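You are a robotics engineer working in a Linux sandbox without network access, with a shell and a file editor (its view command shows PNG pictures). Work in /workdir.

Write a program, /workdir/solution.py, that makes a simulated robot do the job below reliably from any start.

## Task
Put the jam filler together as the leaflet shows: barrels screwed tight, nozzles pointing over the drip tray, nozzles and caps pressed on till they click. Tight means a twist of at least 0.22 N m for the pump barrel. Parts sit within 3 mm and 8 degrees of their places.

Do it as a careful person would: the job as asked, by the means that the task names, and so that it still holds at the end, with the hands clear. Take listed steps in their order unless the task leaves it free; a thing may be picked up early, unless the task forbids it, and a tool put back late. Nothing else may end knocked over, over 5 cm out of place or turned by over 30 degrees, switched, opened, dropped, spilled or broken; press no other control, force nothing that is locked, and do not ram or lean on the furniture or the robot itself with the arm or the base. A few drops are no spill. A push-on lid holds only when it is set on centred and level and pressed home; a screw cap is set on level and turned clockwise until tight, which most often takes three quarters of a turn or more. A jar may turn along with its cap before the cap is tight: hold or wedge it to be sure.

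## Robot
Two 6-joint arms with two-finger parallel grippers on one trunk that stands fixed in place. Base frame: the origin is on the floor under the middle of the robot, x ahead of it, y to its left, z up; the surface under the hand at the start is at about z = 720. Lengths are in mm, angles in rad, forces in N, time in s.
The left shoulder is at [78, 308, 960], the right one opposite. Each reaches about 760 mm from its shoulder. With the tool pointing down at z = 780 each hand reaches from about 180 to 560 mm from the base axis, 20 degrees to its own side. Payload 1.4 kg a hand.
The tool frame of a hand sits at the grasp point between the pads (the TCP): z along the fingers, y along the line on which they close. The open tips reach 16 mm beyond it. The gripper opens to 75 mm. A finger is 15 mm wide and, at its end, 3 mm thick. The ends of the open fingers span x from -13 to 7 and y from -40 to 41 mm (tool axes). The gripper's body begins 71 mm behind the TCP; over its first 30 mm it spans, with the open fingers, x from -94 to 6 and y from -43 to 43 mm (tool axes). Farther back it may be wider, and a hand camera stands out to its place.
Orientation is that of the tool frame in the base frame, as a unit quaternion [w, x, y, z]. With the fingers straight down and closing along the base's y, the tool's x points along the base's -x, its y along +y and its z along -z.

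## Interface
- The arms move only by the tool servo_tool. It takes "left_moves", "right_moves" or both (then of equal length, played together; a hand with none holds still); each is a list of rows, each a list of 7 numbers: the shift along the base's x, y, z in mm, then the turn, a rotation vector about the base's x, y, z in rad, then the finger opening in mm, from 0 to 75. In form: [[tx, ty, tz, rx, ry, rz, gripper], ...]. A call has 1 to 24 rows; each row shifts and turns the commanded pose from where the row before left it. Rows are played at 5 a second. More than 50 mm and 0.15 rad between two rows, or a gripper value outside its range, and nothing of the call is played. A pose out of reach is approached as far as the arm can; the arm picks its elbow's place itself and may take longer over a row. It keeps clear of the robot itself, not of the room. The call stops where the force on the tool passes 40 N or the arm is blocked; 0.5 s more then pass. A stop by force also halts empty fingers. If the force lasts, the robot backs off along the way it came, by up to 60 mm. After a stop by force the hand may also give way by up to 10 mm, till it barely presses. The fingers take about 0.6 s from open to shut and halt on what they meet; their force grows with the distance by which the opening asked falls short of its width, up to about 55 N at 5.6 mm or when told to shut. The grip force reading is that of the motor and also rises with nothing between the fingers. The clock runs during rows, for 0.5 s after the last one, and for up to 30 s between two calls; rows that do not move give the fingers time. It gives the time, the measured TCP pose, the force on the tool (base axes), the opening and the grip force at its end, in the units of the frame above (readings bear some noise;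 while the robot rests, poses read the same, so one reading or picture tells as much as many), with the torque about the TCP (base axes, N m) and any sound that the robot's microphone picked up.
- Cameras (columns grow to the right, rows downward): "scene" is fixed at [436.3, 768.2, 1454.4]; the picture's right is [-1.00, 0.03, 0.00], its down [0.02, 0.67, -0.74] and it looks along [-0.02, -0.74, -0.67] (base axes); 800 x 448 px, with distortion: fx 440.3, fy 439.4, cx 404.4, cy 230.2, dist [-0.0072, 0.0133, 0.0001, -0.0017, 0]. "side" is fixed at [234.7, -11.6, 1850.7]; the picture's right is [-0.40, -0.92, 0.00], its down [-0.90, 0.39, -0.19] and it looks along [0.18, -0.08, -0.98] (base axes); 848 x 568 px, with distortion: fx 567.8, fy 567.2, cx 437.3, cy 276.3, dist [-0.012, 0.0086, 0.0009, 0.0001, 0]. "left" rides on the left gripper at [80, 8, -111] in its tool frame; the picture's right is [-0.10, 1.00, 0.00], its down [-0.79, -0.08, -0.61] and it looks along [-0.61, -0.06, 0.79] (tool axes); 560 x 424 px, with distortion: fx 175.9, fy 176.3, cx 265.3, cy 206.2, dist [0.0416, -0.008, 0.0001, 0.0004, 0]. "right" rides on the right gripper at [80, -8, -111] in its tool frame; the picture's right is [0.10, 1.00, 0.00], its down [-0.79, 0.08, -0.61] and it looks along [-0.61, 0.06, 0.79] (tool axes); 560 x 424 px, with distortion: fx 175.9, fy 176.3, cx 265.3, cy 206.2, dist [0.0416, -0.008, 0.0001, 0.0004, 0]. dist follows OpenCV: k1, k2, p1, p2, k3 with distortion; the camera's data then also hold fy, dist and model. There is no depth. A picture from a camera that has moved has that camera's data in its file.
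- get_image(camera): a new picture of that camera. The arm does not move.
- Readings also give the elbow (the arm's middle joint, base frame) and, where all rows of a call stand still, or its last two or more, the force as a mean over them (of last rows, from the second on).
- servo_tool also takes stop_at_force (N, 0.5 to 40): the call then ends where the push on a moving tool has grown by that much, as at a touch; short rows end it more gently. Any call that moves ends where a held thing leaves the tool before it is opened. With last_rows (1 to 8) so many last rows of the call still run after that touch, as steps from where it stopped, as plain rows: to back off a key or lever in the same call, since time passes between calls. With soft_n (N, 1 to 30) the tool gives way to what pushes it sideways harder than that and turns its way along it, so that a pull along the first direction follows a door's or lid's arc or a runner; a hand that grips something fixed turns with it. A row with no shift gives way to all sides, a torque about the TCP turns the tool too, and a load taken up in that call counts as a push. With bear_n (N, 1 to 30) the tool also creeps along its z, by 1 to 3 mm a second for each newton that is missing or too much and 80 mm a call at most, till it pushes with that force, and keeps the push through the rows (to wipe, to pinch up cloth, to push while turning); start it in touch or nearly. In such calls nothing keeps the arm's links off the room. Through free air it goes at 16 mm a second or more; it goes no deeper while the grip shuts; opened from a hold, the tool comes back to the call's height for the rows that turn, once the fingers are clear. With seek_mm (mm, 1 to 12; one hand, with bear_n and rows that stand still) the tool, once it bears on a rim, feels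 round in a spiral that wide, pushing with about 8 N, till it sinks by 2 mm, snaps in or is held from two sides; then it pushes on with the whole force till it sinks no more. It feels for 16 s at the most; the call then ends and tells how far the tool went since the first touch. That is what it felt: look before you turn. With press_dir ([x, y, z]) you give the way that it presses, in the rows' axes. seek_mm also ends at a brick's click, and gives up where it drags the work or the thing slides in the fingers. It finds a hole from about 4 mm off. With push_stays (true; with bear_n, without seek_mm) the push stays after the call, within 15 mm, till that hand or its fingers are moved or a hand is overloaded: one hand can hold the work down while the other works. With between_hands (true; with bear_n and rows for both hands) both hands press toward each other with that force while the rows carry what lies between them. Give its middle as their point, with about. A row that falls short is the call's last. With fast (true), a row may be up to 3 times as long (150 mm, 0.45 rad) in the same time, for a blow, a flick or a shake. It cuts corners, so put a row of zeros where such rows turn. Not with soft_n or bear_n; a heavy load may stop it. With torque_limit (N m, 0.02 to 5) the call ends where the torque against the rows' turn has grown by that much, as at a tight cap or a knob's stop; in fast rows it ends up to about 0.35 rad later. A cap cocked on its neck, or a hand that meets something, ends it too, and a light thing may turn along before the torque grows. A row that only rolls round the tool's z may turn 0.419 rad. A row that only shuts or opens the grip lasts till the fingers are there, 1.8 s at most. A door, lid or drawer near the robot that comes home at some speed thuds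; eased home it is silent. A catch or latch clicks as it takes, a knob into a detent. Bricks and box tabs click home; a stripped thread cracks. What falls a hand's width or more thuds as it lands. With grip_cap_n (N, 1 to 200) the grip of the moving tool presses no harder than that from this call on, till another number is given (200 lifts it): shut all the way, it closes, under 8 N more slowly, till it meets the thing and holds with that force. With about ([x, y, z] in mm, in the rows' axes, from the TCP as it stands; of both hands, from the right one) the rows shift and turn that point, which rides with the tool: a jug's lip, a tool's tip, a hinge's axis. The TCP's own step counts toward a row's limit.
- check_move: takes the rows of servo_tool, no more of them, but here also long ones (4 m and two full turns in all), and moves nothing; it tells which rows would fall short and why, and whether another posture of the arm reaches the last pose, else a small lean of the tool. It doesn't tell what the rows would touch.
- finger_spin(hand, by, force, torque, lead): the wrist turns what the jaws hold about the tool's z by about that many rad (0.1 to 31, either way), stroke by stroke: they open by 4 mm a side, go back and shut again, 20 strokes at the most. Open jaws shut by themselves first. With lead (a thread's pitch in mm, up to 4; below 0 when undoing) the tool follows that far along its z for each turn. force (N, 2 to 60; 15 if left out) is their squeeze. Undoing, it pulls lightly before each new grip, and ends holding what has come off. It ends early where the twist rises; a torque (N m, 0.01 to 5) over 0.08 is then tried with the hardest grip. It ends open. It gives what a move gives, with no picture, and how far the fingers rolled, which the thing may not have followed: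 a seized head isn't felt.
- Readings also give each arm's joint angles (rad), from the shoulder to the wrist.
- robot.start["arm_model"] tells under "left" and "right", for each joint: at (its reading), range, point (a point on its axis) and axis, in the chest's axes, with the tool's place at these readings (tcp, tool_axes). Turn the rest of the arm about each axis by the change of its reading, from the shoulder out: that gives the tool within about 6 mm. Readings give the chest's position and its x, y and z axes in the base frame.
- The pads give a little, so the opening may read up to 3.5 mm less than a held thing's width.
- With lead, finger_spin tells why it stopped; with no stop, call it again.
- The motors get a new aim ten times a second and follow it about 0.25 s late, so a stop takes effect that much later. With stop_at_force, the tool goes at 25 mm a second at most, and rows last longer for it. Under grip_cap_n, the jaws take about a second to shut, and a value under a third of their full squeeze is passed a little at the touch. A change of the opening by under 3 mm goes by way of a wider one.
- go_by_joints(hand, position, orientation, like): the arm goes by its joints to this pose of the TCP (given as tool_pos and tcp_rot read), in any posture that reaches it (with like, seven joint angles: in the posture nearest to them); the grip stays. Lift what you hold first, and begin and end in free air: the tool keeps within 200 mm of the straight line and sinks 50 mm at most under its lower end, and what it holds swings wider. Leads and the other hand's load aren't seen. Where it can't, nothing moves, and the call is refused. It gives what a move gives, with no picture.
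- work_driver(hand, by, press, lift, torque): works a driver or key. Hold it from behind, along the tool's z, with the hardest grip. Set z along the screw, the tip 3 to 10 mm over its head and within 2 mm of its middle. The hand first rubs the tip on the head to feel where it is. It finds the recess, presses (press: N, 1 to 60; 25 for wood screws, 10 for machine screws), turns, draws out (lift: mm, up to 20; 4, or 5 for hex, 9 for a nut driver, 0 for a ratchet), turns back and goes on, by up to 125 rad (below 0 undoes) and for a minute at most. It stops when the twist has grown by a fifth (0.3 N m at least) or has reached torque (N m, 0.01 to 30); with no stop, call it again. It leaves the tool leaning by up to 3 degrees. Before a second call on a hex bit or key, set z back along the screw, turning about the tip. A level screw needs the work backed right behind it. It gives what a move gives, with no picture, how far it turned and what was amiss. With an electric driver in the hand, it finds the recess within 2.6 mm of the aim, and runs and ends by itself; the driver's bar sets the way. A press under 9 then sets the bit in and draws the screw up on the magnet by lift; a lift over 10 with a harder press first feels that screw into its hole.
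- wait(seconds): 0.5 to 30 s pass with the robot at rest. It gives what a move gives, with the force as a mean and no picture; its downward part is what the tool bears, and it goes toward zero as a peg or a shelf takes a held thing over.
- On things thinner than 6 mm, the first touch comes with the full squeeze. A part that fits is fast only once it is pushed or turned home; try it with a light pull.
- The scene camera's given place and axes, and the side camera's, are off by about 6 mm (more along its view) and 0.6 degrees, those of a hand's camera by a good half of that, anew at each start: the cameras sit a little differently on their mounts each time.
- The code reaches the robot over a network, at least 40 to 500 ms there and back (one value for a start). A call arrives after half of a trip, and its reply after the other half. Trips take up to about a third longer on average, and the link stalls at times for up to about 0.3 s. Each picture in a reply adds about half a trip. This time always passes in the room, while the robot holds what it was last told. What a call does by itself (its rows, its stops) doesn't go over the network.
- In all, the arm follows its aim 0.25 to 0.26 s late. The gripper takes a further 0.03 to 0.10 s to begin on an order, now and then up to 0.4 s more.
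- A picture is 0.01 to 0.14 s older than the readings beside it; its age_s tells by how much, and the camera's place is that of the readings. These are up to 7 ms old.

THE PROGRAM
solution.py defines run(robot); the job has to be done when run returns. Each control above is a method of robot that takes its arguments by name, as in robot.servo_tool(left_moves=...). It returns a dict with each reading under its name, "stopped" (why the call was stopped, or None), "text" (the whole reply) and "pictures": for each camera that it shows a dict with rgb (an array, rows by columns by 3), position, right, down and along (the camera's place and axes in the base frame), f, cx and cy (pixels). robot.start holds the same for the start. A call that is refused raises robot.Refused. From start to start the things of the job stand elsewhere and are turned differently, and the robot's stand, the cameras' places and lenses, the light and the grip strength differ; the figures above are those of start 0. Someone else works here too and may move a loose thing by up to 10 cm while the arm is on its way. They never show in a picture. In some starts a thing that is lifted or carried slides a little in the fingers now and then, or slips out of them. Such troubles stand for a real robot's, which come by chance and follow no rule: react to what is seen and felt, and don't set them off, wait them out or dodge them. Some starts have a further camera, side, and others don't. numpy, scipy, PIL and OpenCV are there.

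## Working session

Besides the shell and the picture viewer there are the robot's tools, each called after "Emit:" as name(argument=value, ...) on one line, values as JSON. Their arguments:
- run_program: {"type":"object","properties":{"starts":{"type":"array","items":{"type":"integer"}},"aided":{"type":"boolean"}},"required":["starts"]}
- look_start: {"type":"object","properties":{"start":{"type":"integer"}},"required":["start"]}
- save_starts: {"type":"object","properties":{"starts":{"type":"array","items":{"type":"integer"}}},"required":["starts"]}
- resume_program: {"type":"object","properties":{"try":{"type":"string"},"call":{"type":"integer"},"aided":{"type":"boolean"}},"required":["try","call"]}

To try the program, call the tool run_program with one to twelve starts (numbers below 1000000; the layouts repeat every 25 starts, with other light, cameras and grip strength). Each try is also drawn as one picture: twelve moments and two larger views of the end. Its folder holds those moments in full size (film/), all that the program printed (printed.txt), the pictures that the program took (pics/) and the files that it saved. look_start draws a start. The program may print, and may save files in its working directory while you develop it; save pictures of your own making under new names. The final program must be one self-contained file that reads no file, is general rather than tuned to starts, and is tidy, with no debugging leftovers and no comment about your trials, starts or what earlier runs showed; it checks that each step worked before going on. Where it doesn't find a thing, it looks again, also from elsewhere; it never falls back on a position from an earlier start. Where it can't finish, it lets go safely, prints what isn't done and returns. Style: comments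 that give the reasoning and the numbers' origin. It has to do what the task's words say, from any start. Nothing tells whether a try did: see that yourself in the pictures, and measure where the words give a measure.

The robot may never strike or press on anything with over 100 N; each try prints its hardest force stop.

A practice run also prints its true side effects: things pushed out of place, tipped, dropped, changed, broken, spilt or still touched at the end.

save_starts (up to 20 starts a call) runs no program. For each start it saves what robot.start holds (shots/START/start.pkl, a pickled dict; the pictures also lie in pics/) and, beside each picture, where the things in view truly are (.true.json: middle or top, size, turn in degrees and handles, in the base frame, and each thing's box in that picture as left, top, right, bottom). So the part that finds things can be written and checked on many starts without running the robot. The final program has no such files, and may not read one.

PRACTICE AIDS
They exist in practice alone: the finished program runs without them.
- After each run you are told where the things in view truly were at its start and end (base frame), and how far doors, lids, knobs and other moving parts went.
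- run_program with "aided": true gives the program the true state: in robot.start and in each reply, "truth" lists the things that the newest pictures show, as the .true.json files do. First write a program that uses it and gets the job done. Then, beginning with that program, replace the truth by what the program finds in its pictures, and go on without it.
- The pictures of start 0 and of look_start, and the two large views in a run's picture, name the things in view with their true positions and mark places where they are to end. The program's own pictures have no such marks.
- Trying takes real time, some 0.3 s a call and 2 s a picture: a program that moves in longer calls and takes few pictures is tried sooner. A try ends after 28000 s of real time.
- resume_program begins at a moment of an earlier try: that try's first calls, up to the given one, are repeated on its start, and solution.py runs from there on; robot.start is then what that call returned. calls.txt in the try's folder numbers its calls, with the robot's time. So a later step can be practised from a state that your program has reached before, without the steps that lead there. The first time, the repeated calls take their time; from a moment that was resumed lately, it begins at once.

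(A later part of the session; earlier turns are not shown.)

```bash
cd /workdir; cat src/m4_find.py src/m5_plan.py
```

```text
from m3_world import *  #DEV


# --------------------------------------------------------------------------
# Finding things
# --------------------------------------------------------------------------

REACHABLE = (245.0, 830.0, -560.0, 700.0)       # the part of the table that is searched: x from, to, y from, to
GRID = 3.0                                      # mm; about a pixel or two in a view of the whole table
HERE = np.zeros((1, 3))


def grid(xs, ys, z=0.0):
    return np.stack(np.meshgrid(xs, ys, [z], indexing="ij"), -1)[:, :, 0]


def on_table(x, y, yaw=0.0):
    return shift(x, y, TABLE) @ turn(2, yaw)


def around(pose, reach):
    return pose[0, 3] - reach, pose[0, 3] + reach, pose[1, 3] - reach, pose[1, 3] + reach


def edge_scores(world, views, thing, offsets=HERE, alone=False):
    """The share of the thing's outline that the views show, with the thing shifted by each offset."""
    got, due = np.zeros(len(offsets)), np.full(len(offsets), 6.0)
    for view in views:
        e = world.edges(view, [thing], alone)
        stride = 1 + len(e.point) // 70
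        for paint in np.unique(e.paint):
            pick = np.flatnonzero(e.paint == paint)[::stride]
            uv, seen = view.project(e.point[pick] + offsets[:, None])
            slope, normal = view.slopes(paint, uv), e.normal[pick].astype(np.float32)
            across = -(slope[..., 0] * normal[:, 0] + slope[..., 1] * normal[:, 1])
            along = np.abs(slope[..., 0] * normal[:, 1] - slope[..., 1] * normal[:, 0])
            clear = np.clip((np.abs(across) if paint == STEEL else across) - along, 0, None)
            got += (clear / (clear + 0.03)) @ e.weight[pick] * stride
            due += (0.3 + 0.7 * seen) @ e.weight[pick] * stride
    return got / due


def colour_votes(world, views, paint, points):
    """For each point, how much the views that can see it agree that it has this paint."""
    got, due = np.zeros(len(points)), np.full(len(points), 0.1)
    for view in views:
        uv, seen = view.project(points)
        amount = view.colour(paint, uv)
        seen[seen] = ~world.hidden(view, points[seen], world.things + view.robot)
        got += amount * seen
        due += seen
    return got / due


def by_colour(world, views, kind, area, count):
    """Places in the area where the kind's spots have their colour, and its surroundings have not."""
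    shape = SHAPES[kind]
    pad = norm(shape.spots[:, :2]).max() + 20
    places = grid(np.arange(area[0] - pad, area[1] + pad, GRID), np.arange(area[2] - pad, area[3] + pad, GRID),
                  TABLE + shape.spots[0, 2])
    votes = np.vstack([colour_votes(world, views, shape.paint, rows.reshape(-1, 3)).reshape(rows.shape[:2])
                       for rows in np.array_split(places, 1 + places.size // 100000)]).astype(np.float32)
    half = int(pad / GRID)
    cells = grid(*[np.arange(-half, half + 1) * GRID] * 2)
    yaws = np.arange(1 if kind in ROUND else 48 if kind in ("rack", "nozzle") else 24) * np.pi / 24
    best, which = np.full(votes.shape, -1, np.float32), np.zeros(votes.shape)
    for yaw in yaws:
        gap = norm(cells[:, :, None, :2] - apply(turn(2, yaw), shape.spots)[:, :2]).min(2)
        inside, outside = gap < GRID, (gap > 15) & (gap < 19)
        score = cv2.filter2D(votes, -1, inside / inside.sum() - 0.7 * outside / outside.sum())
        which[score > best], best = yaw, np.maximum(score, best)
    peaks = np.argwhere((best == cv2.dilate(best, np.ones((9, 9)))) & (best > 0.35))
    peaks = sorted(map(tuple, peaks), key=lambda p: -best[p])
    return [(on_table(*places[p][:2], which[p]), best[p]) for p in peaks
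            if area[0] <= places[p][0] <= area[1] and area[2] <= places[p][1] <= area[3]][:count]


def by_edges(world, views, kind, area, count, yaws=(0.0,)):
    """Places in the area where the kind's outline shows. The outline is drawn anew for each 100 mm tile."""
    found = []
    tile = grid(*[np.arange(-16, 17) * GRID] * 2)
    for x in np.arange(area[0] + 48, area[1] + 48, 33 * GRID):
        for y in np.arange(area[2] + 48, area[3] + 48, 33 * GRID):
            near = sorted(views, key=lambda v: norm(v.pose[:3, 3] - (x, y, TABLE)) / v.focal[0]
                          + 9 * ~v.project(np.array([x, y, TABLE]))[1])[:4]
            for yaw in yaws:
                score = edge_scores(world, near, Thing(kind, on_table(x, y, yaw)), tile.reshape(-1, 3), True)
                score = score.reshape(tile.shape[:2])
                for p in map(tuple, np.argwhere(score == cv2.dilate(score, np.ones((11, 11))))):
                    found.append((on_table(x + tile[p][0], y + tile[p][1], yaw), score[p]))
    kept = []
    for pose, score in sorted(found, key=lambda f: -f[1])[:30 * count]:
        if len(kept) < count and not overlaps(world, Thing(kind, pose)) and all(
                norm((pose - other)[:3, 3]) > 12 for other, _ in kept):
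            kept.append((pose, score))
    return kept


def overlaps(world, thing):
    """Whether the thing would stand in something that is already known."""
    pose = world.pose(thing)
    inner = apply(pose, (thing.shape.corners - thing.shape.ball[0]) * 0.7 + thing.shape.ball[0])
    for other in world.things:
        back = inv(world.pose(other))
        if other is not thing and other.kind != "room" and other.holder not in HANDS and (
                other.shape.distance(apply(back, inner)).min() < -1
                or norm((back @ pose)[:3, 3]) < 15 and other.kind == thing.kind):
            return True
    return False


def refine(world, views, thing, reach):
    """The best score that the thing's outline gets near its pose, and the pose that gets it."""
    steps = np.arange(-reach, reach + 1, GRID / 2)
    offsets = grid(steps, steps).reshape(-1, 3)
    pose, own = world.pose(thing), thing.pose
    best = (-1.0, pose)
    for yaw in [0.0] if thing.kind in ROUND and lean_of(pose) < 0.1 else (0.0, -0.04, 0.04, -0.08, 0.08):
        turned = stepped(pose, np.array([0, 0, 0, 0, 0, yaw]))
        thing.pose = inv(world.pose(thing.holder)) @ turned
        score = edge_scores(world, views, thing, offsets)
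        best = max(best, (score.max(), shift(offsets[score.argmax()]) @ turned), key=lambda b: b[0])
    thing.pose = own
    return best


def candidates(world, views, kind, area, count, yaw=0.0):
    """Likely poses of upright things of this kind in the area, as (score, pose), the best first.
    The score is that of the outline, less where the colour is poor."""
    if len(SHAPES[kind].spots):
        rough = [(pose, min(colour + 0.2, 1)) for pose, colour in by_colour(world, views, kind, area, count + 3)]
    elif kind in ROUND:
        rough = [(pose, 1) for pose, _ in by_edges(world, views, kind, area, count + 8)]
    else:
        rough = [(pose, 1) for pose, _ in by_edges(world, views, kind, area, count + 2, yaw + np.radians(range(-9, 10, 3)))]
    fine = [(*refine(world, views, Thing(kind, pose), 9), colour) for pose, colour in rough]
    return sorted(((score * colour, pose) for score, pose, colour in fine), key=lambda c: -c[0])
from m4_find import *  #DEV
from collections import namedtuple
from functools import lru_cache


# --------------------------------------------------------------------------
# Planning: what is in the way, how to hold a part, which way to go
# --------------------------------------------------------------------------

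AMPLE = 25.0                        # mm; more clearance than this is not worked out
TRUNK = Thing("trunk", np.eye(4))
FINGERTIPS = np.array([0.0, 0.0, 10.0])         # the middle of the pads' ends, in the tool's frame


def other_hand(hand):
    return HANDS[hand == "left"]


def park_pose(hand):
    """Drawn in over the robot's own edge of the table, clear of the other arm's work and of the walls."""
    return shift(240, 330 * SIDE[hand], 990) @ tool(0, 0)


def parked(hand):
    frames = chain(hand, inverse(hand, park_pose(hand))[0])
    return [Thing(kind, frames[i]) for kind, i in (("upper arm", 1), ("forearm", 2), ("wrist", 3), ("palm", -1))]


PARKED = {hand: parked(hand) for hand in HANDS}


@lru_cache
def finger_balls(opening):
    """Balls (x, y, z, radius) over both fingers. The radii are margins, which grow away from the tips."""
    zs, backs, thicks = np.array(FINGER[::-1], float).T
    balls = []
    for z in np.linspace(16, -58, 11):
        back, thick = np.interp(z, zs, backs), np.interp(z, zs, thicks)
        for i, x in enumerate(np.linspace(7, back, int((7 - back) / 12) + 2)):
            for y in (0, thick) if i == 0 or x == back else (thick,):
                balls += [(x, sign * (opening / 2 + y), z, 1.5 + (16 - z) / 20) for sign in (-1, 1)]
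    return np.array(balls)


def body_balls(hand):
    """Balls over the gripper's body, its motor, the camera's stalk and, last, the camera."""
    return np.array([(x, y, -86, 21) for x in np.linspace(-79, -9, 5) for y in np.linspace(-30, 30, 4)]
                    + [(-44, 0, z, 40) for z in (-115, -145, -175)]
                    + [(x, 0, -120, 17) for x in (0, 18, 36, 54, 72)] + [(92, 8 * SIDE[hand], -116, 25)], float)


def gaps(world, points, radii, things):
    """For each row of balls, its least distance from the things."""
    least = np.full(len(points), AMPLE)
    for thing in things:
        pose = world.pose(thing)
        middle, size = thing.shape.ball
        row, ball = np.nonzero(norm(points - apply(pose, middle)) < size + radii + AMPLE)
        if len(row):
            np.minimum.at(least, row, thing.shape.distance(apply(inv(pose), points[row, ball])) - radii[ball])
    return least


def clearance(world, hand, poses, q, opening, part=None, carried=False):
    """How far the arm keeps from everything in these tool poses. The fingers may graze the table, and touch
    the part. The other arm is parked meanwhile."""
    things = [t for t in world.things if t is not part and t.holder not in HANDS] + [TRUNK] + PARKED[other_hand(hand)]
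    rough = [t for t in things if t.kind == "room"]     # drawn so generously that a part may stand inside it
    frames = chain(hand, q)
    fingers, body = finger_balls(round(opening)), body_balls(hand)
    links = np.concatenate([apply(frames[2], [(x, 0, 55.0) for x in (0, 80, 160)]),
                            apply(frames[3], [(0, 0, 0), (0, 0, -WRIST), (60, 0, -WRIST)])], 1)
    bulk = np.concatenate([apply(poses, body[:, :3]), links], 1), np.r_[body[:, 3], [60.0] * 3, [50.0] * 3]
    tips = apply(poses, fingers[:, :3]), fingers[:, 3]
    found = [gaps(world, *bulk, things), (bulk[0][..., 2] - bulk[1]).min(1) - TABLE,
             gaps(world, *tips, [t for t in things if t not in rough]), np.maximum(5 + gaps(world, *tips, rough), 1),
             np.where((tips[0][..., 2] - tips[1]).min(1) > TABLE - 3.5, AMPLE, -AMPLE)]
    camera = apply(poses, body[-1:, :3])
    for link, frame in (("upper arm", frames[1]), ("forearm", frames[2])):
        found.append(SHAPES[link].distance(apply(inv(frame), camera)[:, 0]) - body[-1, 3])
    if carried:
        corners = apply(poses, apply(part.pose, part.shape.corners))
        found.append(gaps(world, corners, np.full(corners.shape[1], 4.0), things))
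    return np.min(found, 0)


# A way to hold a part: the tool's pose in the part's frame, the width between the pads,
# and the openings to come with and to leave with.
Grip = namedtuple("Grip", "pose width opening release tilt")

# Where each kind is held: x, y, heading, the height of the fingertips above its foot, and the width there.
# The hopper is wider than the jaws and the tray lies close by the block, so these are pinched by a wall.
HOLDS = {
    "tray": [(53.7, 0, h, 9, 2.5) for h in (-np.pi / 2, np.pi / 2)] + [(0, y, 0, 9, 2.5) for y in (-23.7, 23.7)],
    "nozzle": [(0, 0, h, 17, 20.4) for h in np.radians(np.arange(-45, 46, 7.5))],
    "valve": [(0, 0, 0, 11.5, 13.2)],
    "ring": [(0, 0, 0, 0, 45.6)],
    "barrel": [(0, 0, 0, 42, 41.5)],
    "piston": [(0, 0, 0, 58, 14)],
    "bar": [(0, 0, 0, 10, 20.4), (0, 0, np.pi / 2, 11.5, 62)],
    "cap": [(0, 0, 0, 6, 22.6)],
    "hopper": [(0, y, 0, 101, 4) for y in (-43, 43)],
    "follower": [(0, 0, 0, 44, 16.8)],
    "lid": [(0, 0, 0, 15, 18.6)],
}
TILTS = np.radians(np.arange(-10, 66, 5))


def grips(kind):
    """The arms reach the filler only with the tool leaning forward, so each hold comes in many tilts.
    The lowest corner of the fingertips stays at the hold's height, with the pads' middle on the part's."""
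    out = []
    for x, y, heading, height, width in HOLDS[kind]:
        for tilt in TILTS:
            pose = (shift(x, y, height) @ turn(2, heading) @ shift(-7 * (1 - tilt / 0.8), 0, 0)
                    @ tool(0, tilt) @ shift(-7, 0, -16))
            out.append(Grip(pose, width, min(width + 19, 75), width + 9, tilt))
    return out


def twins(kind):
    """The turns about its axis that leave a part as it was."""
    return turn(2, np.linspace(0, 2 * np.pi, 48 if kind in ROUND else 1 if kind == "nozzle" else 2, endpoint=False))


class Site:
    """A pose of a part with the way straight up from it, and what it costs a hand to hold the part there:
    for each grip and each of the part's twins, more near the joints' limits, and inf beyond them.
    A part is never held quite as planned, so once it is in the hand, the margins are let off by slack (mm)."""

    def __init__(self, world, hand, part, pose, rise, ways, slack=0.0):
        self.world, self.hand, self.part, self.slack = world, hand, part, slack
        self.poses = (shift(0, 0, np.linspace(0, rise, 3))[:, None, None] @ pose @ twins(part.kind)
                      @ np.array([g.pose for g in ways])[:, None])
        self.q, room = world.joints_for(hand, self.poses)
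        room, q = room.min(0), self.q[0]
        self.costs = np.where(room > 0.02 - slack / 100, 3 * np.clip(1 - room / 0.3, 0, None) ** 2
                              + 0.15 * q[..., 5] ** 2 + 0.5 * (q[..., 4] - np.pi / 2) ** 2, np.inf)

    def best(self, i, opening):
        """The cost of grip i with what is in the way counted in, and the twin that gives it."""
        costs, able = self.costs[i].copy(), np.isfinite(self.costs[i])
        if not able.any():
            return np.inf, None
        gap = clearance(self.world, self.hand, self.poses[:, i, able].reshape(-1, 4, 4),
                        self.q[:, i, able].reshape(-1, 6), opening, self.part).reshape(3, -1).min(0)
        costs[able] += np.where(gap > -self.slack, 4 * np.clip(1 - gap / 9, 0, None) ** 2, np.inf)
        return costs.min(), twins(self.part.kind)[costs.argmin()]


# A plan: which hand holds the part how, and as which of its twins it is taken up and set down.
Plan = namedtuple("Plan", "cost hand grip take give")


def best_plan(world, part, source, goal, rise, hands=HANDS):
    """The cheapest way for one hand to take the part from source to goal, which it enters from rise above.
    Setting down counts more than taking up, and an upright tool sees and presses better than a leaning one."""
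    ways, tries, best = grips(part.kind), [], Plan(np.inf, None, None, None, None)
    for hand in hands:
        take, give = Site(world, hand, part, source, 50, ways), Site(world, hand, part, goal, rise, ways)
        tries += [(take.costs[i].min() + 1.5 * give.costs[i].min() + 2.5 * grip.tilt ** 2, i, take, give)
                  for i, grip in enumerate(ways)]
    for least, i, take, give in sorted(tries, key=lambda t: t[0]):
        if least >= best.cost:
            break
        (a, first), (b, second) = take.best(i, ways[i].opening), give.best(i, ways[i].release)
        cost = a + 1.5 * b + 2.5 * ways[i].tilt ** 2
        if cost < best.cost:
            best = Plan(cost, take.hand, ways[i], first, second)
    return best


def stroke_plan(world, hand, barrel, pose):
    """How this hand can best turn a barrel that has this pose: the merit, the grip, and the headings at which
    a stroke begins and ends. Long strokes are best, by an upright tool, and not at the arm's full stretch."""
    ways, best = grips("barrel"), (-np.inf, None, 0, 0)
    site = Site(world, hand, barrel, pose, 12, ways)
    headings = wrap(yaw_of(twins("barrel")))
    order = np.argsort(headings)
    for i, grip in enumerate(ways):
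        free = site.costs[i] < 2.4
        if free.any():
            free[free] = clearance(world, hand, site.poses[0, i, free], site.q[0, i, free], grip.opening, barrel) > 3
        for able, bonus in ((free, 0), (free & (site.q[:, i, :, 2].min(0) > 0.68), 1.2)):
            for run in np.split(order, np.flatnonzero(~able[order])):
                run = headings[run[able[run]]]
                if len(run) > 3:
                    middle, half = (run[0] + run[-1]) / 2, min((run[-1] - run[0]) / 2, 1.2)
                    merit = bonus + 2 * half - abs(grip.tilt)
                    best = max(best, (merit, grip, middle + half, middle - half), key=lambda b: b[0])
    return best


def free_places(world, hand, part, near):
    """Points of the table with room for the part and the fingers, the handiest first."""
    places = grid(np.arange(300, 520, 30), np.arange(-420, 500, 30), TABLE).reshape(-1, 3)
    posts = places[:, None] + np.array([4, 15, 40])[:, None] * UP
    others = [t for t in world.things if t is not part and t.holder not in HANDS]
    room = gaps(world, posts, np.full(3, norm(part.shape.corners[:, :2]).max() + 20), others)
    cost = norm(places[:, :2] - (380, 220 * SIDE[hand])) + 0.3 * norm(places[:, :2] - near[:2]) - 6 * room
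    return places[[i for i in np.argsort(cost) if room[i] > 0]]


def within_reach(world, hand, pose, spare=0.15):
    """The joints for this pose, drawn back toward the shoulder as far as is needed."""
    back = (shoulder(hand) - pose[:3, 3]) * (1, 1, 0)
    q, room = world.joints_for(hand, shift(np.arange(0, 240, 4)[:, None] * back / norm(back)) @ pose)
    return q[np.argmax(np.minimum(room, spare) - 1e-4 * np.arange(len(room)))]


def route(world, hand, goal, opening, part=None):
    """Joint angles at the corners of a way to the goal: up, across and down. It crosses above the tallest
    loose part, since one may have been moved, and higher where that clears the filler better."""
    ends = world.tool(hand), goal
    first, last = world.joints[hand], world.joints_for(hand, goal)[0]
    below = np.vstack([finger_balls(round(opening))[:, :3], body_balls(hand)[-1:, :3] + (18, 0, 18)]
                      + ([apply(part.pose, part.shape.corners)] if part else []))
    hang = max(p[2, 3] - apply(p, below)[:, 2].min() for p in ends)
    near = norm(ends[0][:2, 3] - goal[:2, 3]) < 40
    best = (-np.inf, None)
    for floor in ([0] if near else []) + [110, 140, 170, 200, 230, 260]:
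        tops = [within_reach(world, hand, shift(0, 0, TABLE + floor + hang - p[2, 3]) @ p)
                if p[2, 3] < TABLE + floor + hang else q for p, q in zip(ends, (first, last))]
        corners = np.array([first, *tops, last])
        q = np.vstack([np.linspace(a, b, int(np.abs(b - a).max() / 0.035) + 2) for a, b in zip(corners, corners[1:])])
        poses = world.pose_at(hand, q)
        gap = clearance(world, hand, poses, q, opening, part, part is not None)
        # The ends are as they are; away from them the arm is to keep more and more distance.
        away = np.minimum(*(norm(poses[:, :3, 3] - p[:3, 3]) / 4 + g for p, g in zip(ends, gap[[0, -1]])))
        merit = (gap - np.minimum(away, 20)).min()
        if merit > best[0] + 1:
            best = merit, corners
        if merit > -3:
            break
    return best[1]


def overhead(world, hand, pose, load):
    """The pose, raised as far as is needed to keep well clear of everything."""
    for rise in range(0, 200, 20):
        q = within_reach(world, hand, shift(0, 0, rise) @ pose)
        raised = world.pose_at(hand, q)
        if clearance(world, hand, raised[None], q[None], 75, load, load is not None)[0] > 20:
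            break
    return raised
```

```bash
cd /workdir; cat src/m6_arms.py src/m7_sight.py
```

```text
from m5_plan import *  #DEV


# --------------------------------------------------------------------------
# Driving the robot
# --------------------------------------------------------------------------

class Trouble(Exception):
    """A step didn't work out."""


TRIM = np.array([7.0] * 3 + [0.05] * 3)       # twice the most that friction keeps the tool from its command


class Arms:
    """Moves the hands to true poses, and keeps the world model up with what the robot reads and sees."""

    def __init__(self, robot):
        self.robot, self.world = robot, World()
        self.reading = {}
        self.note(robot.start)
        self.command = dict(self.reading)       # rows count from the commanded pose, so it is kept track of
        self.adrift = set()                     # the hands whose commanded pose is only guessed
        self.opening = dict.fromkeys(HANDS, 75.0)
        for hand in HANDS:
            self.world.mount[hand] = inv(self.reading[hand]) @ camera_pose(robot.start["pictures"][hand])

    def note(self, reply):
        self.reply = reply
        for hand in HANDS:
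            self.reading[hand] = pose = shift(reply[hand + "_tool_pos"])
            pose[:3, :3] = Rotation.from_quat(np.roll(reply[hand + "_tcp_rot"], -1)).as_matrix()
            self.world.read(hand, pose)
            self.world.width[hand] = reply[hand + "_width"]
        return reply

    def load(self, hand):
        return next((t for t in self.world.things if t.holder == hand), None)

    def play(self, hand, poses, opening=None, **options):
        """Play commanded poses, one a row. Returns why that was stopped, or None."""
        self.opening[hand] = self.opening[hand] if opening is None else float(opening)
        fine = [self.command[hand]]
        for pose in poses:
            start, step = fine[-1], between(fine[-1], pose)
            count = int(max(norm(step[:3]) / 49, norm(step[3:]) / 0.149)) + 1       # the longest row allowed
            fine += [stepped(start, step * (i + 1) / count) for i in range(count)]
        for i in range(1, len(fine), 24):
            way = np.array([self.command[hand], *fine[i:i + 24]])
            width = self.world.width[hand]
            before = self.reading[hand], self.reply["time_s"], hand in self.adrift  #DEV
            rows = [[*step, self.opening[hand]] for step in between(way[:-1], way[1:]).round(5).tolist()]
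            self.note(self.robot.servo_tool(**{hand + "_moves": rows}, **options))
            self.command[hand] = way[-1]
            self.robot.moved(hand, way, before, self.reading[hand], self.reply, options)  #DEV
            if self.reply["stopped"] or "bear_n" in options or "out of reach" in self.reply["text"]:
                self.command[hand] = self.reading[hand]
                self.adrift.add(hand)
            load = self.load(hand)
            if load and not self.opening[hand] and (
                    self.world.width[hand] < width / 2 or "left the tool" in (self.reply["stopped"] or "")):
                self.world.forget(load)
                raise Trouble(f"the {load.kind} slipped out of the fingers")
            if self.reply["stopped"]:
                return self.reply["stopped"]

    def follow(self, hand, corners, pace=35.0, **options):
        """Go through joint angles by rows of pace mm at most, easing into each corner since the arm lags."""
        poses, q = [], inverse(hand, self.command[hand])[0]
        for goal in corners:
            fine = forward(hand, np.linspace(q, goal, 21))
            steps = between(fine[:-1], fine[1:])
            size = 20 * max(norm(steps[:, :3]).max() / pace, norm(steps[:, 3:]).max() / 0.13)
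            if size > 0.01 or goal is corners[-1]:
                count = int(size) + 1
                shares = np.r_[np.arange(1, count), count - 0.3, count] / count
                poses += list(forward(hand, q + shares[:, None] * (goal - q)))
            q = goal
        return self.play(hand, poses, **options)

    def line(self, hand, pose, pace=20.0, **options):
        """Go straight to a true pose. Returns why that was stopped, or None."""
        q, room = self.world.joints_for(hand, pose)
        if room < -0.12:
            raise Trouble(f"the {hand} hand can't reach there")
        start, goal = self.command[hand], forward(hand, q)
        step = between(start, goal)
        count = int(max(norm(step[:3]) / pace, norm(step[3:]) / 0.1)) + 1
        return self.play(hand, [stepped(start, step * (i + 1) / count) for i in range(count)], **options)

    def home_in(self, hand, pose, points, tolerance, trim=np.zeros(6)):
        """Bring these points of the tool to where the pose has them. Friction leaves the joints 2 to 4 mm
        short, so the command goes beyond the pose by a trim, which is returned. Adding more than half of
        the miss each time makes the joints hunt."""
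        for _ in range(8):
            self.go(hand, stepped(pose, trim), pace=6)
            now = self.world.tool(hand)
            miss = apply(pose, points) - apply(now, points)
            if norm(miss * (1, 1, 0.5)).max() < tolerance:
                break
            spin = 0.45 * between(now, pose)[3:]
            lever = pose[:3, :3] @ np.mean(points, 0)
            trim = np.clip(trim + np.r_[0.45 * miss.mean(0) - np.cross(spin, lever), spin], -TRIM, TRIM)
        self.robot.log("    home", _ + 1, miss.round(1).tolist(), trim[:3])  #DEV
        return trim

    def go(self, hand, pose, **options):
        """Go straight to a true pose, where nothing should stop the hand."""
        stopped = self.line(hand, pose, **options)
        if stopped:
            raise Trouble(f"the {hand} hand was stopped: {stopped}")

    def rise(self, hand, height, **options):
        """Go straight up, and back toward the shoulder where the arm is too short for that."""
        pose = shift(0, 0, height) @ self.world.tool(hand)
        self.go(hand, self.world.pose_at(hand, within_reach(self.world, hand, pose, 0.02)), **options)
        self.anchor(hand)

    def stay(self, hand, rows=1, **options):
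        return self.play(hand, [self.command[hand]] * rows, **options)

    def anchor(self, hand):
        """Make the commanded pose known again; go_by_joints alone takes an absolute one. Free air only."""
        if hand in self.adrift:
            pose = self.command[hand]
            self.note(self.robot.go_by_joints(
                hand=hand, position=pose[:3, 3].tolist(),
                orientation=np.roll(Rotation.from_matrix(pose[:3, :3]).as_quat(), 1).tolist(),
                like=np.insert(inverse(hand, pose)[0], 2, 0).tolist()))
            self.adrift.discard(hand)

    def travel(self, hand, pose, opening=None):
        """Go to a true pose over everything that stands about, with the other arm out of the way."""
        self.park(other_hand(hand))
        self.cross(hand, pose, opening)

    def cross(self, hand, pose, opening=None):
        load = self.load(hand)
        wide = self.world.width[hand] if load else max(self.opening[hand], opening or 0)
        corners = route(self.world, hand, pose, wide, load)
        stopped = self.follow(hand, list(corners[1:]), opening=opening)
        if stopped:
            raise Trouble(f"the {hand} hand was stopped on its way: {stopped}")
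        self.anchor(hand)

    def park(self, hand):
        if norm((self.world.tool(hand) - park_pose(hand))[:3, 3]) > 60:
            self.cross(hand, park_pose(hand))

    def picture(self, camera):
        return self.world.new_view(camera, self.robot.get_image(camera=camera)["pictures"][camera])
from m6_arms import *  #DEV


# --------------------------------------------------------------------------
# Keeping track of things
# --------------------------------------------------------------------------

# What the leaflet lists, with base and rack; the most telling first, since known things hide and rule out others.
COUNT = {"base": 1, "lid": 1, "follower": 1, "rack": 1, "ring": 2, "piston": 2, "valve": 2,
         "bar": 1, "tray": 1, "cap": 2, "barrel": 2, "hopper": 1, "nozzle": 2}
LANDMARKS = list(COUNT)[:7]                     # these show well enough in the scene camera alone
FIXTURES = ("base", "rack")
WORKPLACE = (380.0, 680.0, -250.0, 300.0)       # where both arms could work on the base

# Tool poses (x, y, z, heading, tilt) from which a hand's camera overlooks the near and the far part of the table.
VANTAGES = {"left": ((340, 330, 960, 0, -0.1), (440, 400, 925, 0.35, 0.15), (610, 340, 920, 0, 0.5),
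                     (590, 110, 920, -0.35, 0.55), (430, 110, 925, -0.3, 0.15)),
            "right": ((340, -280, 960, 0, -0.1), (430, -110, 935, 0.35, 0.15), (590, -120, 930, 0.3, 0.55),
                      (430, -340, 930, -0.3, 0.1))}
STANDING = np.array([1, 1, 0.3, 0.003, 0.003, 0.02])    # how well the pose of a thing on the table is known


def agreement(seen, things):
    """The share of their outline that was found, and how much was due."""
    due, share = np.array([seen.get(t, (0, 0)) for t in things]).T
    return due @ share / (due.sum() + 1e-6), due.sum()


class Sight:
    def __init__(self, arms):
        self.arms, self.world = arms, arms.world
        self.base = None
        self.seen = {}  #DEV

    def tell(self, part):  #DEV
        return "part %.0f/%.2f filler %.2f/%.0f L%d" % (*self.seen.get(part, (0, 0)), *agreement(self.seen, self.family(self.base)), self.world.level)  #DEV

    def known(self, kind):
        return [t for t in self.world.things if t.kind == kind]

    def missing(self):
        return [kind for kind in COUNT if len(self.known(kind)) < COUNT[kind]]

    def family(self, fixture):
        return [t for t in self.world.things if fixture in (t, t.holder)]

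    def loose(self):
        return [t for t in self.world.things if t.kind in COUNT and t.kind not in FIXTURES
                and not t.fitted and t.holder not in HANDS]

    # ---- the whole table

    def search(self, views, kinds, least, spread):
        """Look for the missing things of these kinds, and enter those that score more than least."""
        world = self.world
        for kind in kinds:
            wanted = COUNT[kind] - len(self.known(kind))
            area = WORKPLACE if kind == "base" else REACHABLE
            for score, pose in candidates(world, views, kind, area, wanted) if wanted else ():
                thing = Thing(kind, pose)
                if kind in self.missing() and not overlaps(world, thing): self.arms.robot.log(f"   find {kind} {score:.2f}", pose[:2, 3], self.arms.robot.true(kind, pose))  #DEV
                if score > least and kind in self.missing() and not overlaps(world, thing):
                    world.put(thing, None, pose, STANDING * (spread, spread, 1, 1, 1, 2))
                    if kind == "rack":
                        for name, at in [("hopper", (0, 0, 8))] + [("nozzle", (*at, 10)) for at in NOZZLE_HOLDERS]:
                            world.put(Thing(name, None), thing, shift(at), [0.7, 0.7, 0.5, 0.01, 0.01, 0.03])
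                    for view in views:
                        world.fit(view, self.family(thing))

    def trace(self, views, fixture):
        """Base and rack stand loose too. Find one anew, with all that it carries, if it isn't where it was."""
        world, family = self.world, self.family(fixture)
        here = edge_scores(world, views, fixture)[0]
        self.arms.robot.log(f"   trace {fixture.kind} {here:.2f}")  #DEV
        if here < 0.45:
            world.things = [t for t in world.things if t not in family]
            rough = by_edges(world, views, fixture.kind, around(fixture.pose, 120), 4,
                             yaw_of(fixture.pose) + np.radians(range(-15, 16, 3)))
            world.things += family
            old, best = fixture.pose, (here + 0.05, fixture.pose)
            for pose, _ in rough:
                fixture.pose = pose
                best = max(best, refine(world, views, fixture, 9), key=lambda b: b[0])
            fixture.pose = best[1]
            self.arms.robot.log(f"   traced {fixture.kind} {best[0]:.2f}", between(old, best[1]))  #DEV
            if fixture.pose is not old:
                world.put(fixture, None, fixture.pose, STANDING * (3, 3, 1, 1, 1, 1))
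                for view in views:
                    world.fit(view, family)

    def revise(self, views):
        """Forget what the views don't show where it was, and look for what is missing."""
        for fixture in self.known("base") + self.known("rack"):
            self.trace(views, fixture)
        for thing in self.loose():
            due = sum(self.world.edges(view, [thing]).weight.sum() for view in views)
            score = edge_scores(self.world, views, thing)[0] * (due + 6) / (due + 1e-6)
            if score < 0.42: self.arms.robot.log(f"   weak {thing.kind} {due:.0f}/{score:.2f}", self.arms.robot.true(thing.kind, self.world.pose(thing)))  #DEV
            if due > 8 and score < 0.33:
                self.world.forget(thing)
        self.search(views, COUNT, 0.4, 5)

    def vantages(self, near):
        poses = [(hand, shift(v[:3]) @ tool(*v[3:])) for hand in HANDS for v in VANTAGES[hand]]
        if near is not None:
            poses.sort(key=lambda p: norm(p[1][:2, 3] + (20, 0) - near[:2]))
            poses = sorted(poses[:3], key=lambda p: p[0]) + sorted(poses[3:], key=lambda p: p[0])
        return poses

    def survey(self, near=None):
        """Look the table over, with the scene camera and then from each vantage. If the trouble was near some
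        point, the three nearest come first and may do."""
        arms, world = self.arms, self.world
        for hand in HANDS:
            arms.park(hand)
        views = [arms.picture("scene")]
        try:
            if self.base:
                world.take_in(views[0])
            else:
                self.search(views, LANDMARKS, 0.3, 25)
            for i, (hand, pose) in enumerate(self.vantages(near)):
                arms.travel(hand, overhead(world, hand, pose, arms.load(hand)))
                view = arms.picture(hand)
                if arms.load(hand):
                    self.reseat(view, arms.load(hand))
                if world.take_in(view, anew=True) or self.base:
                    world.keep_view(view)
                    views.append(view)
                self.arms.robot.log("   vantage", hand, pose[:3, 3], world.level, views[-1] is view)  #DEV
                if near is not None and i == 2:
                    self.revise(views)
                    if not self.missing():
                        return
            self.revise(views)
        finally:
            for view in views:
                world.drop_slot(view)
        if not self.base and self.known("base"):
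            self.base = self.known("base")[0]
            world.things.append(Thing("room", self.base.pose))

    # ---- close by

    def look(self, camera):
        """Take a picture in. Returns it, and for each thing how much outline is due and the share found."""
        world, view = self.world, self.arms.picture(camera)
        held = view.hand and self.arms.load(camera)
        if held:
            self.reseat(view, held)
        seen = world.take_in(view)
        if seen is None: self.arms.robot.log("   no match", camera)  #DEV
        if seen is None:
            seen = world.fit(view, [held]) if held else {}
        if view.slot is not None:
            world.drop_slot(view)
        self.seen = seen  #DEV
        for t in self.loose():  #DEV
            if seen.get(t, (0, 1))[0] > 10 and seen[t][1] < 0.25: self.arms.robot.log("   gone?", camera, t.kind, "%.0f/%.2f" % seen[t], self.arms.robot.true(t.kind, world.pose(t)))  #DEV
        return view, seen

    def reseat(self, view, part):
        """Find a held part anew if it has slid in the fingers: along the pads, or about the line they close on."""
        world, old = self.world, part.pose
        steps = np.arange(-8, 9) * 1.5
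        slides = grid(steps, steps).reshape(-1, 3)[:, (0, 2, 1)]
        offsets = slides @ world.tool(part.holder)[:3, :3].T
        best = edge_scores(world, [view], part)[0] + 0.08, old
        first = best[0] - 0.08  #DEV
        for pitch in np.radians(range(-24, 25, 6)):
            part.pose = shift(FINGERTIPS) @ turn(1, pitch) @ shift(-FINGERTIPS) @ old
            score = edge_scores(world, [view], part, offsets) - 0.003 * norm(slides) - 0.1 * abs(pitch)
            best = max(best, (score.max(), shift(slides[score.argmax()]) @ part.pose), key=lambda b: b[0])
        part.pose = best[1]
        if part.pose is not old:
            self.arms.robot.log(f"   SLID {part.kind} {first:.2f}>{best[0]:.2f}", between(old, part.pose) * (1, 1, 1, 57, 57, 57), self.arms.robot.true(part.kind, world.pose(part)))  #DEV
            world.doubt(part, [2, 0.4, 2, 0.01, 0.06, 0.01], FINGERTIPS)

    def touched(self, held=None):
        """After a touch the base, which stands loose, may have slid, and so may a part in the fingers."""
        self.world.doubt(self.base, [0.7, 0.7, 0, 0, 0, 0.005])
        if held:
            self.world.doubt(held, [0.7, 0.2, 0.7, 0.01, 0.03, 0.01], FINGERTIPS)

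    def confirm(self, hand, part):
        """Make sure that a loose part is where the hand is about to take it."""
        world = self.world
        world.doubt(part, STANDING * (1, 1, 0, 0, 0, 0.5))
        view, seen = self.look(hand)
        if agreement(seen, [part])[0] < 0.5:
            score, pose = refine(world, [view], part, 15)
            self.arms.robot.log("  LOW", part.kind, self.tell(part), f"refined {score:.2f}", between(world.pose(part), pose)[:2], self.arms.robot.true(part.kind, pose))  #DEV
            if score < 0.38:
                world.forget(part)
                raise Trouble(f"the {part.kind} isn't where it was")
            world.put(part, None, pose, STANDING * (3, 3, 1, 1, 1, 2))
            world.fit(view, [part])

    def check_hold(self, hand, part):
        """See how the part sits in the fingers. Returns what was seen."""
        self.world.doubt(part, [0.2, 0.05, 0.2, 0.002, 0.01, 0.002], FINGERTIPS)
        seen = self.look(hand)[1]
        if agreement(seen, [part])[0] < 0.5: self.arms.robot.log("  LOW held", part.kind, self.tell(part), self.arms.robot.true(part.kind, self.world.pose(part)))  #DEV
        return seen

    def check_filler(self, seen):
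        """Make sure that the filler is where it is thought to be."""
        if agreement(seen, self.family(self.base))[0] < 0.35:
            raise Trouble("the filler isn't where it was")
```

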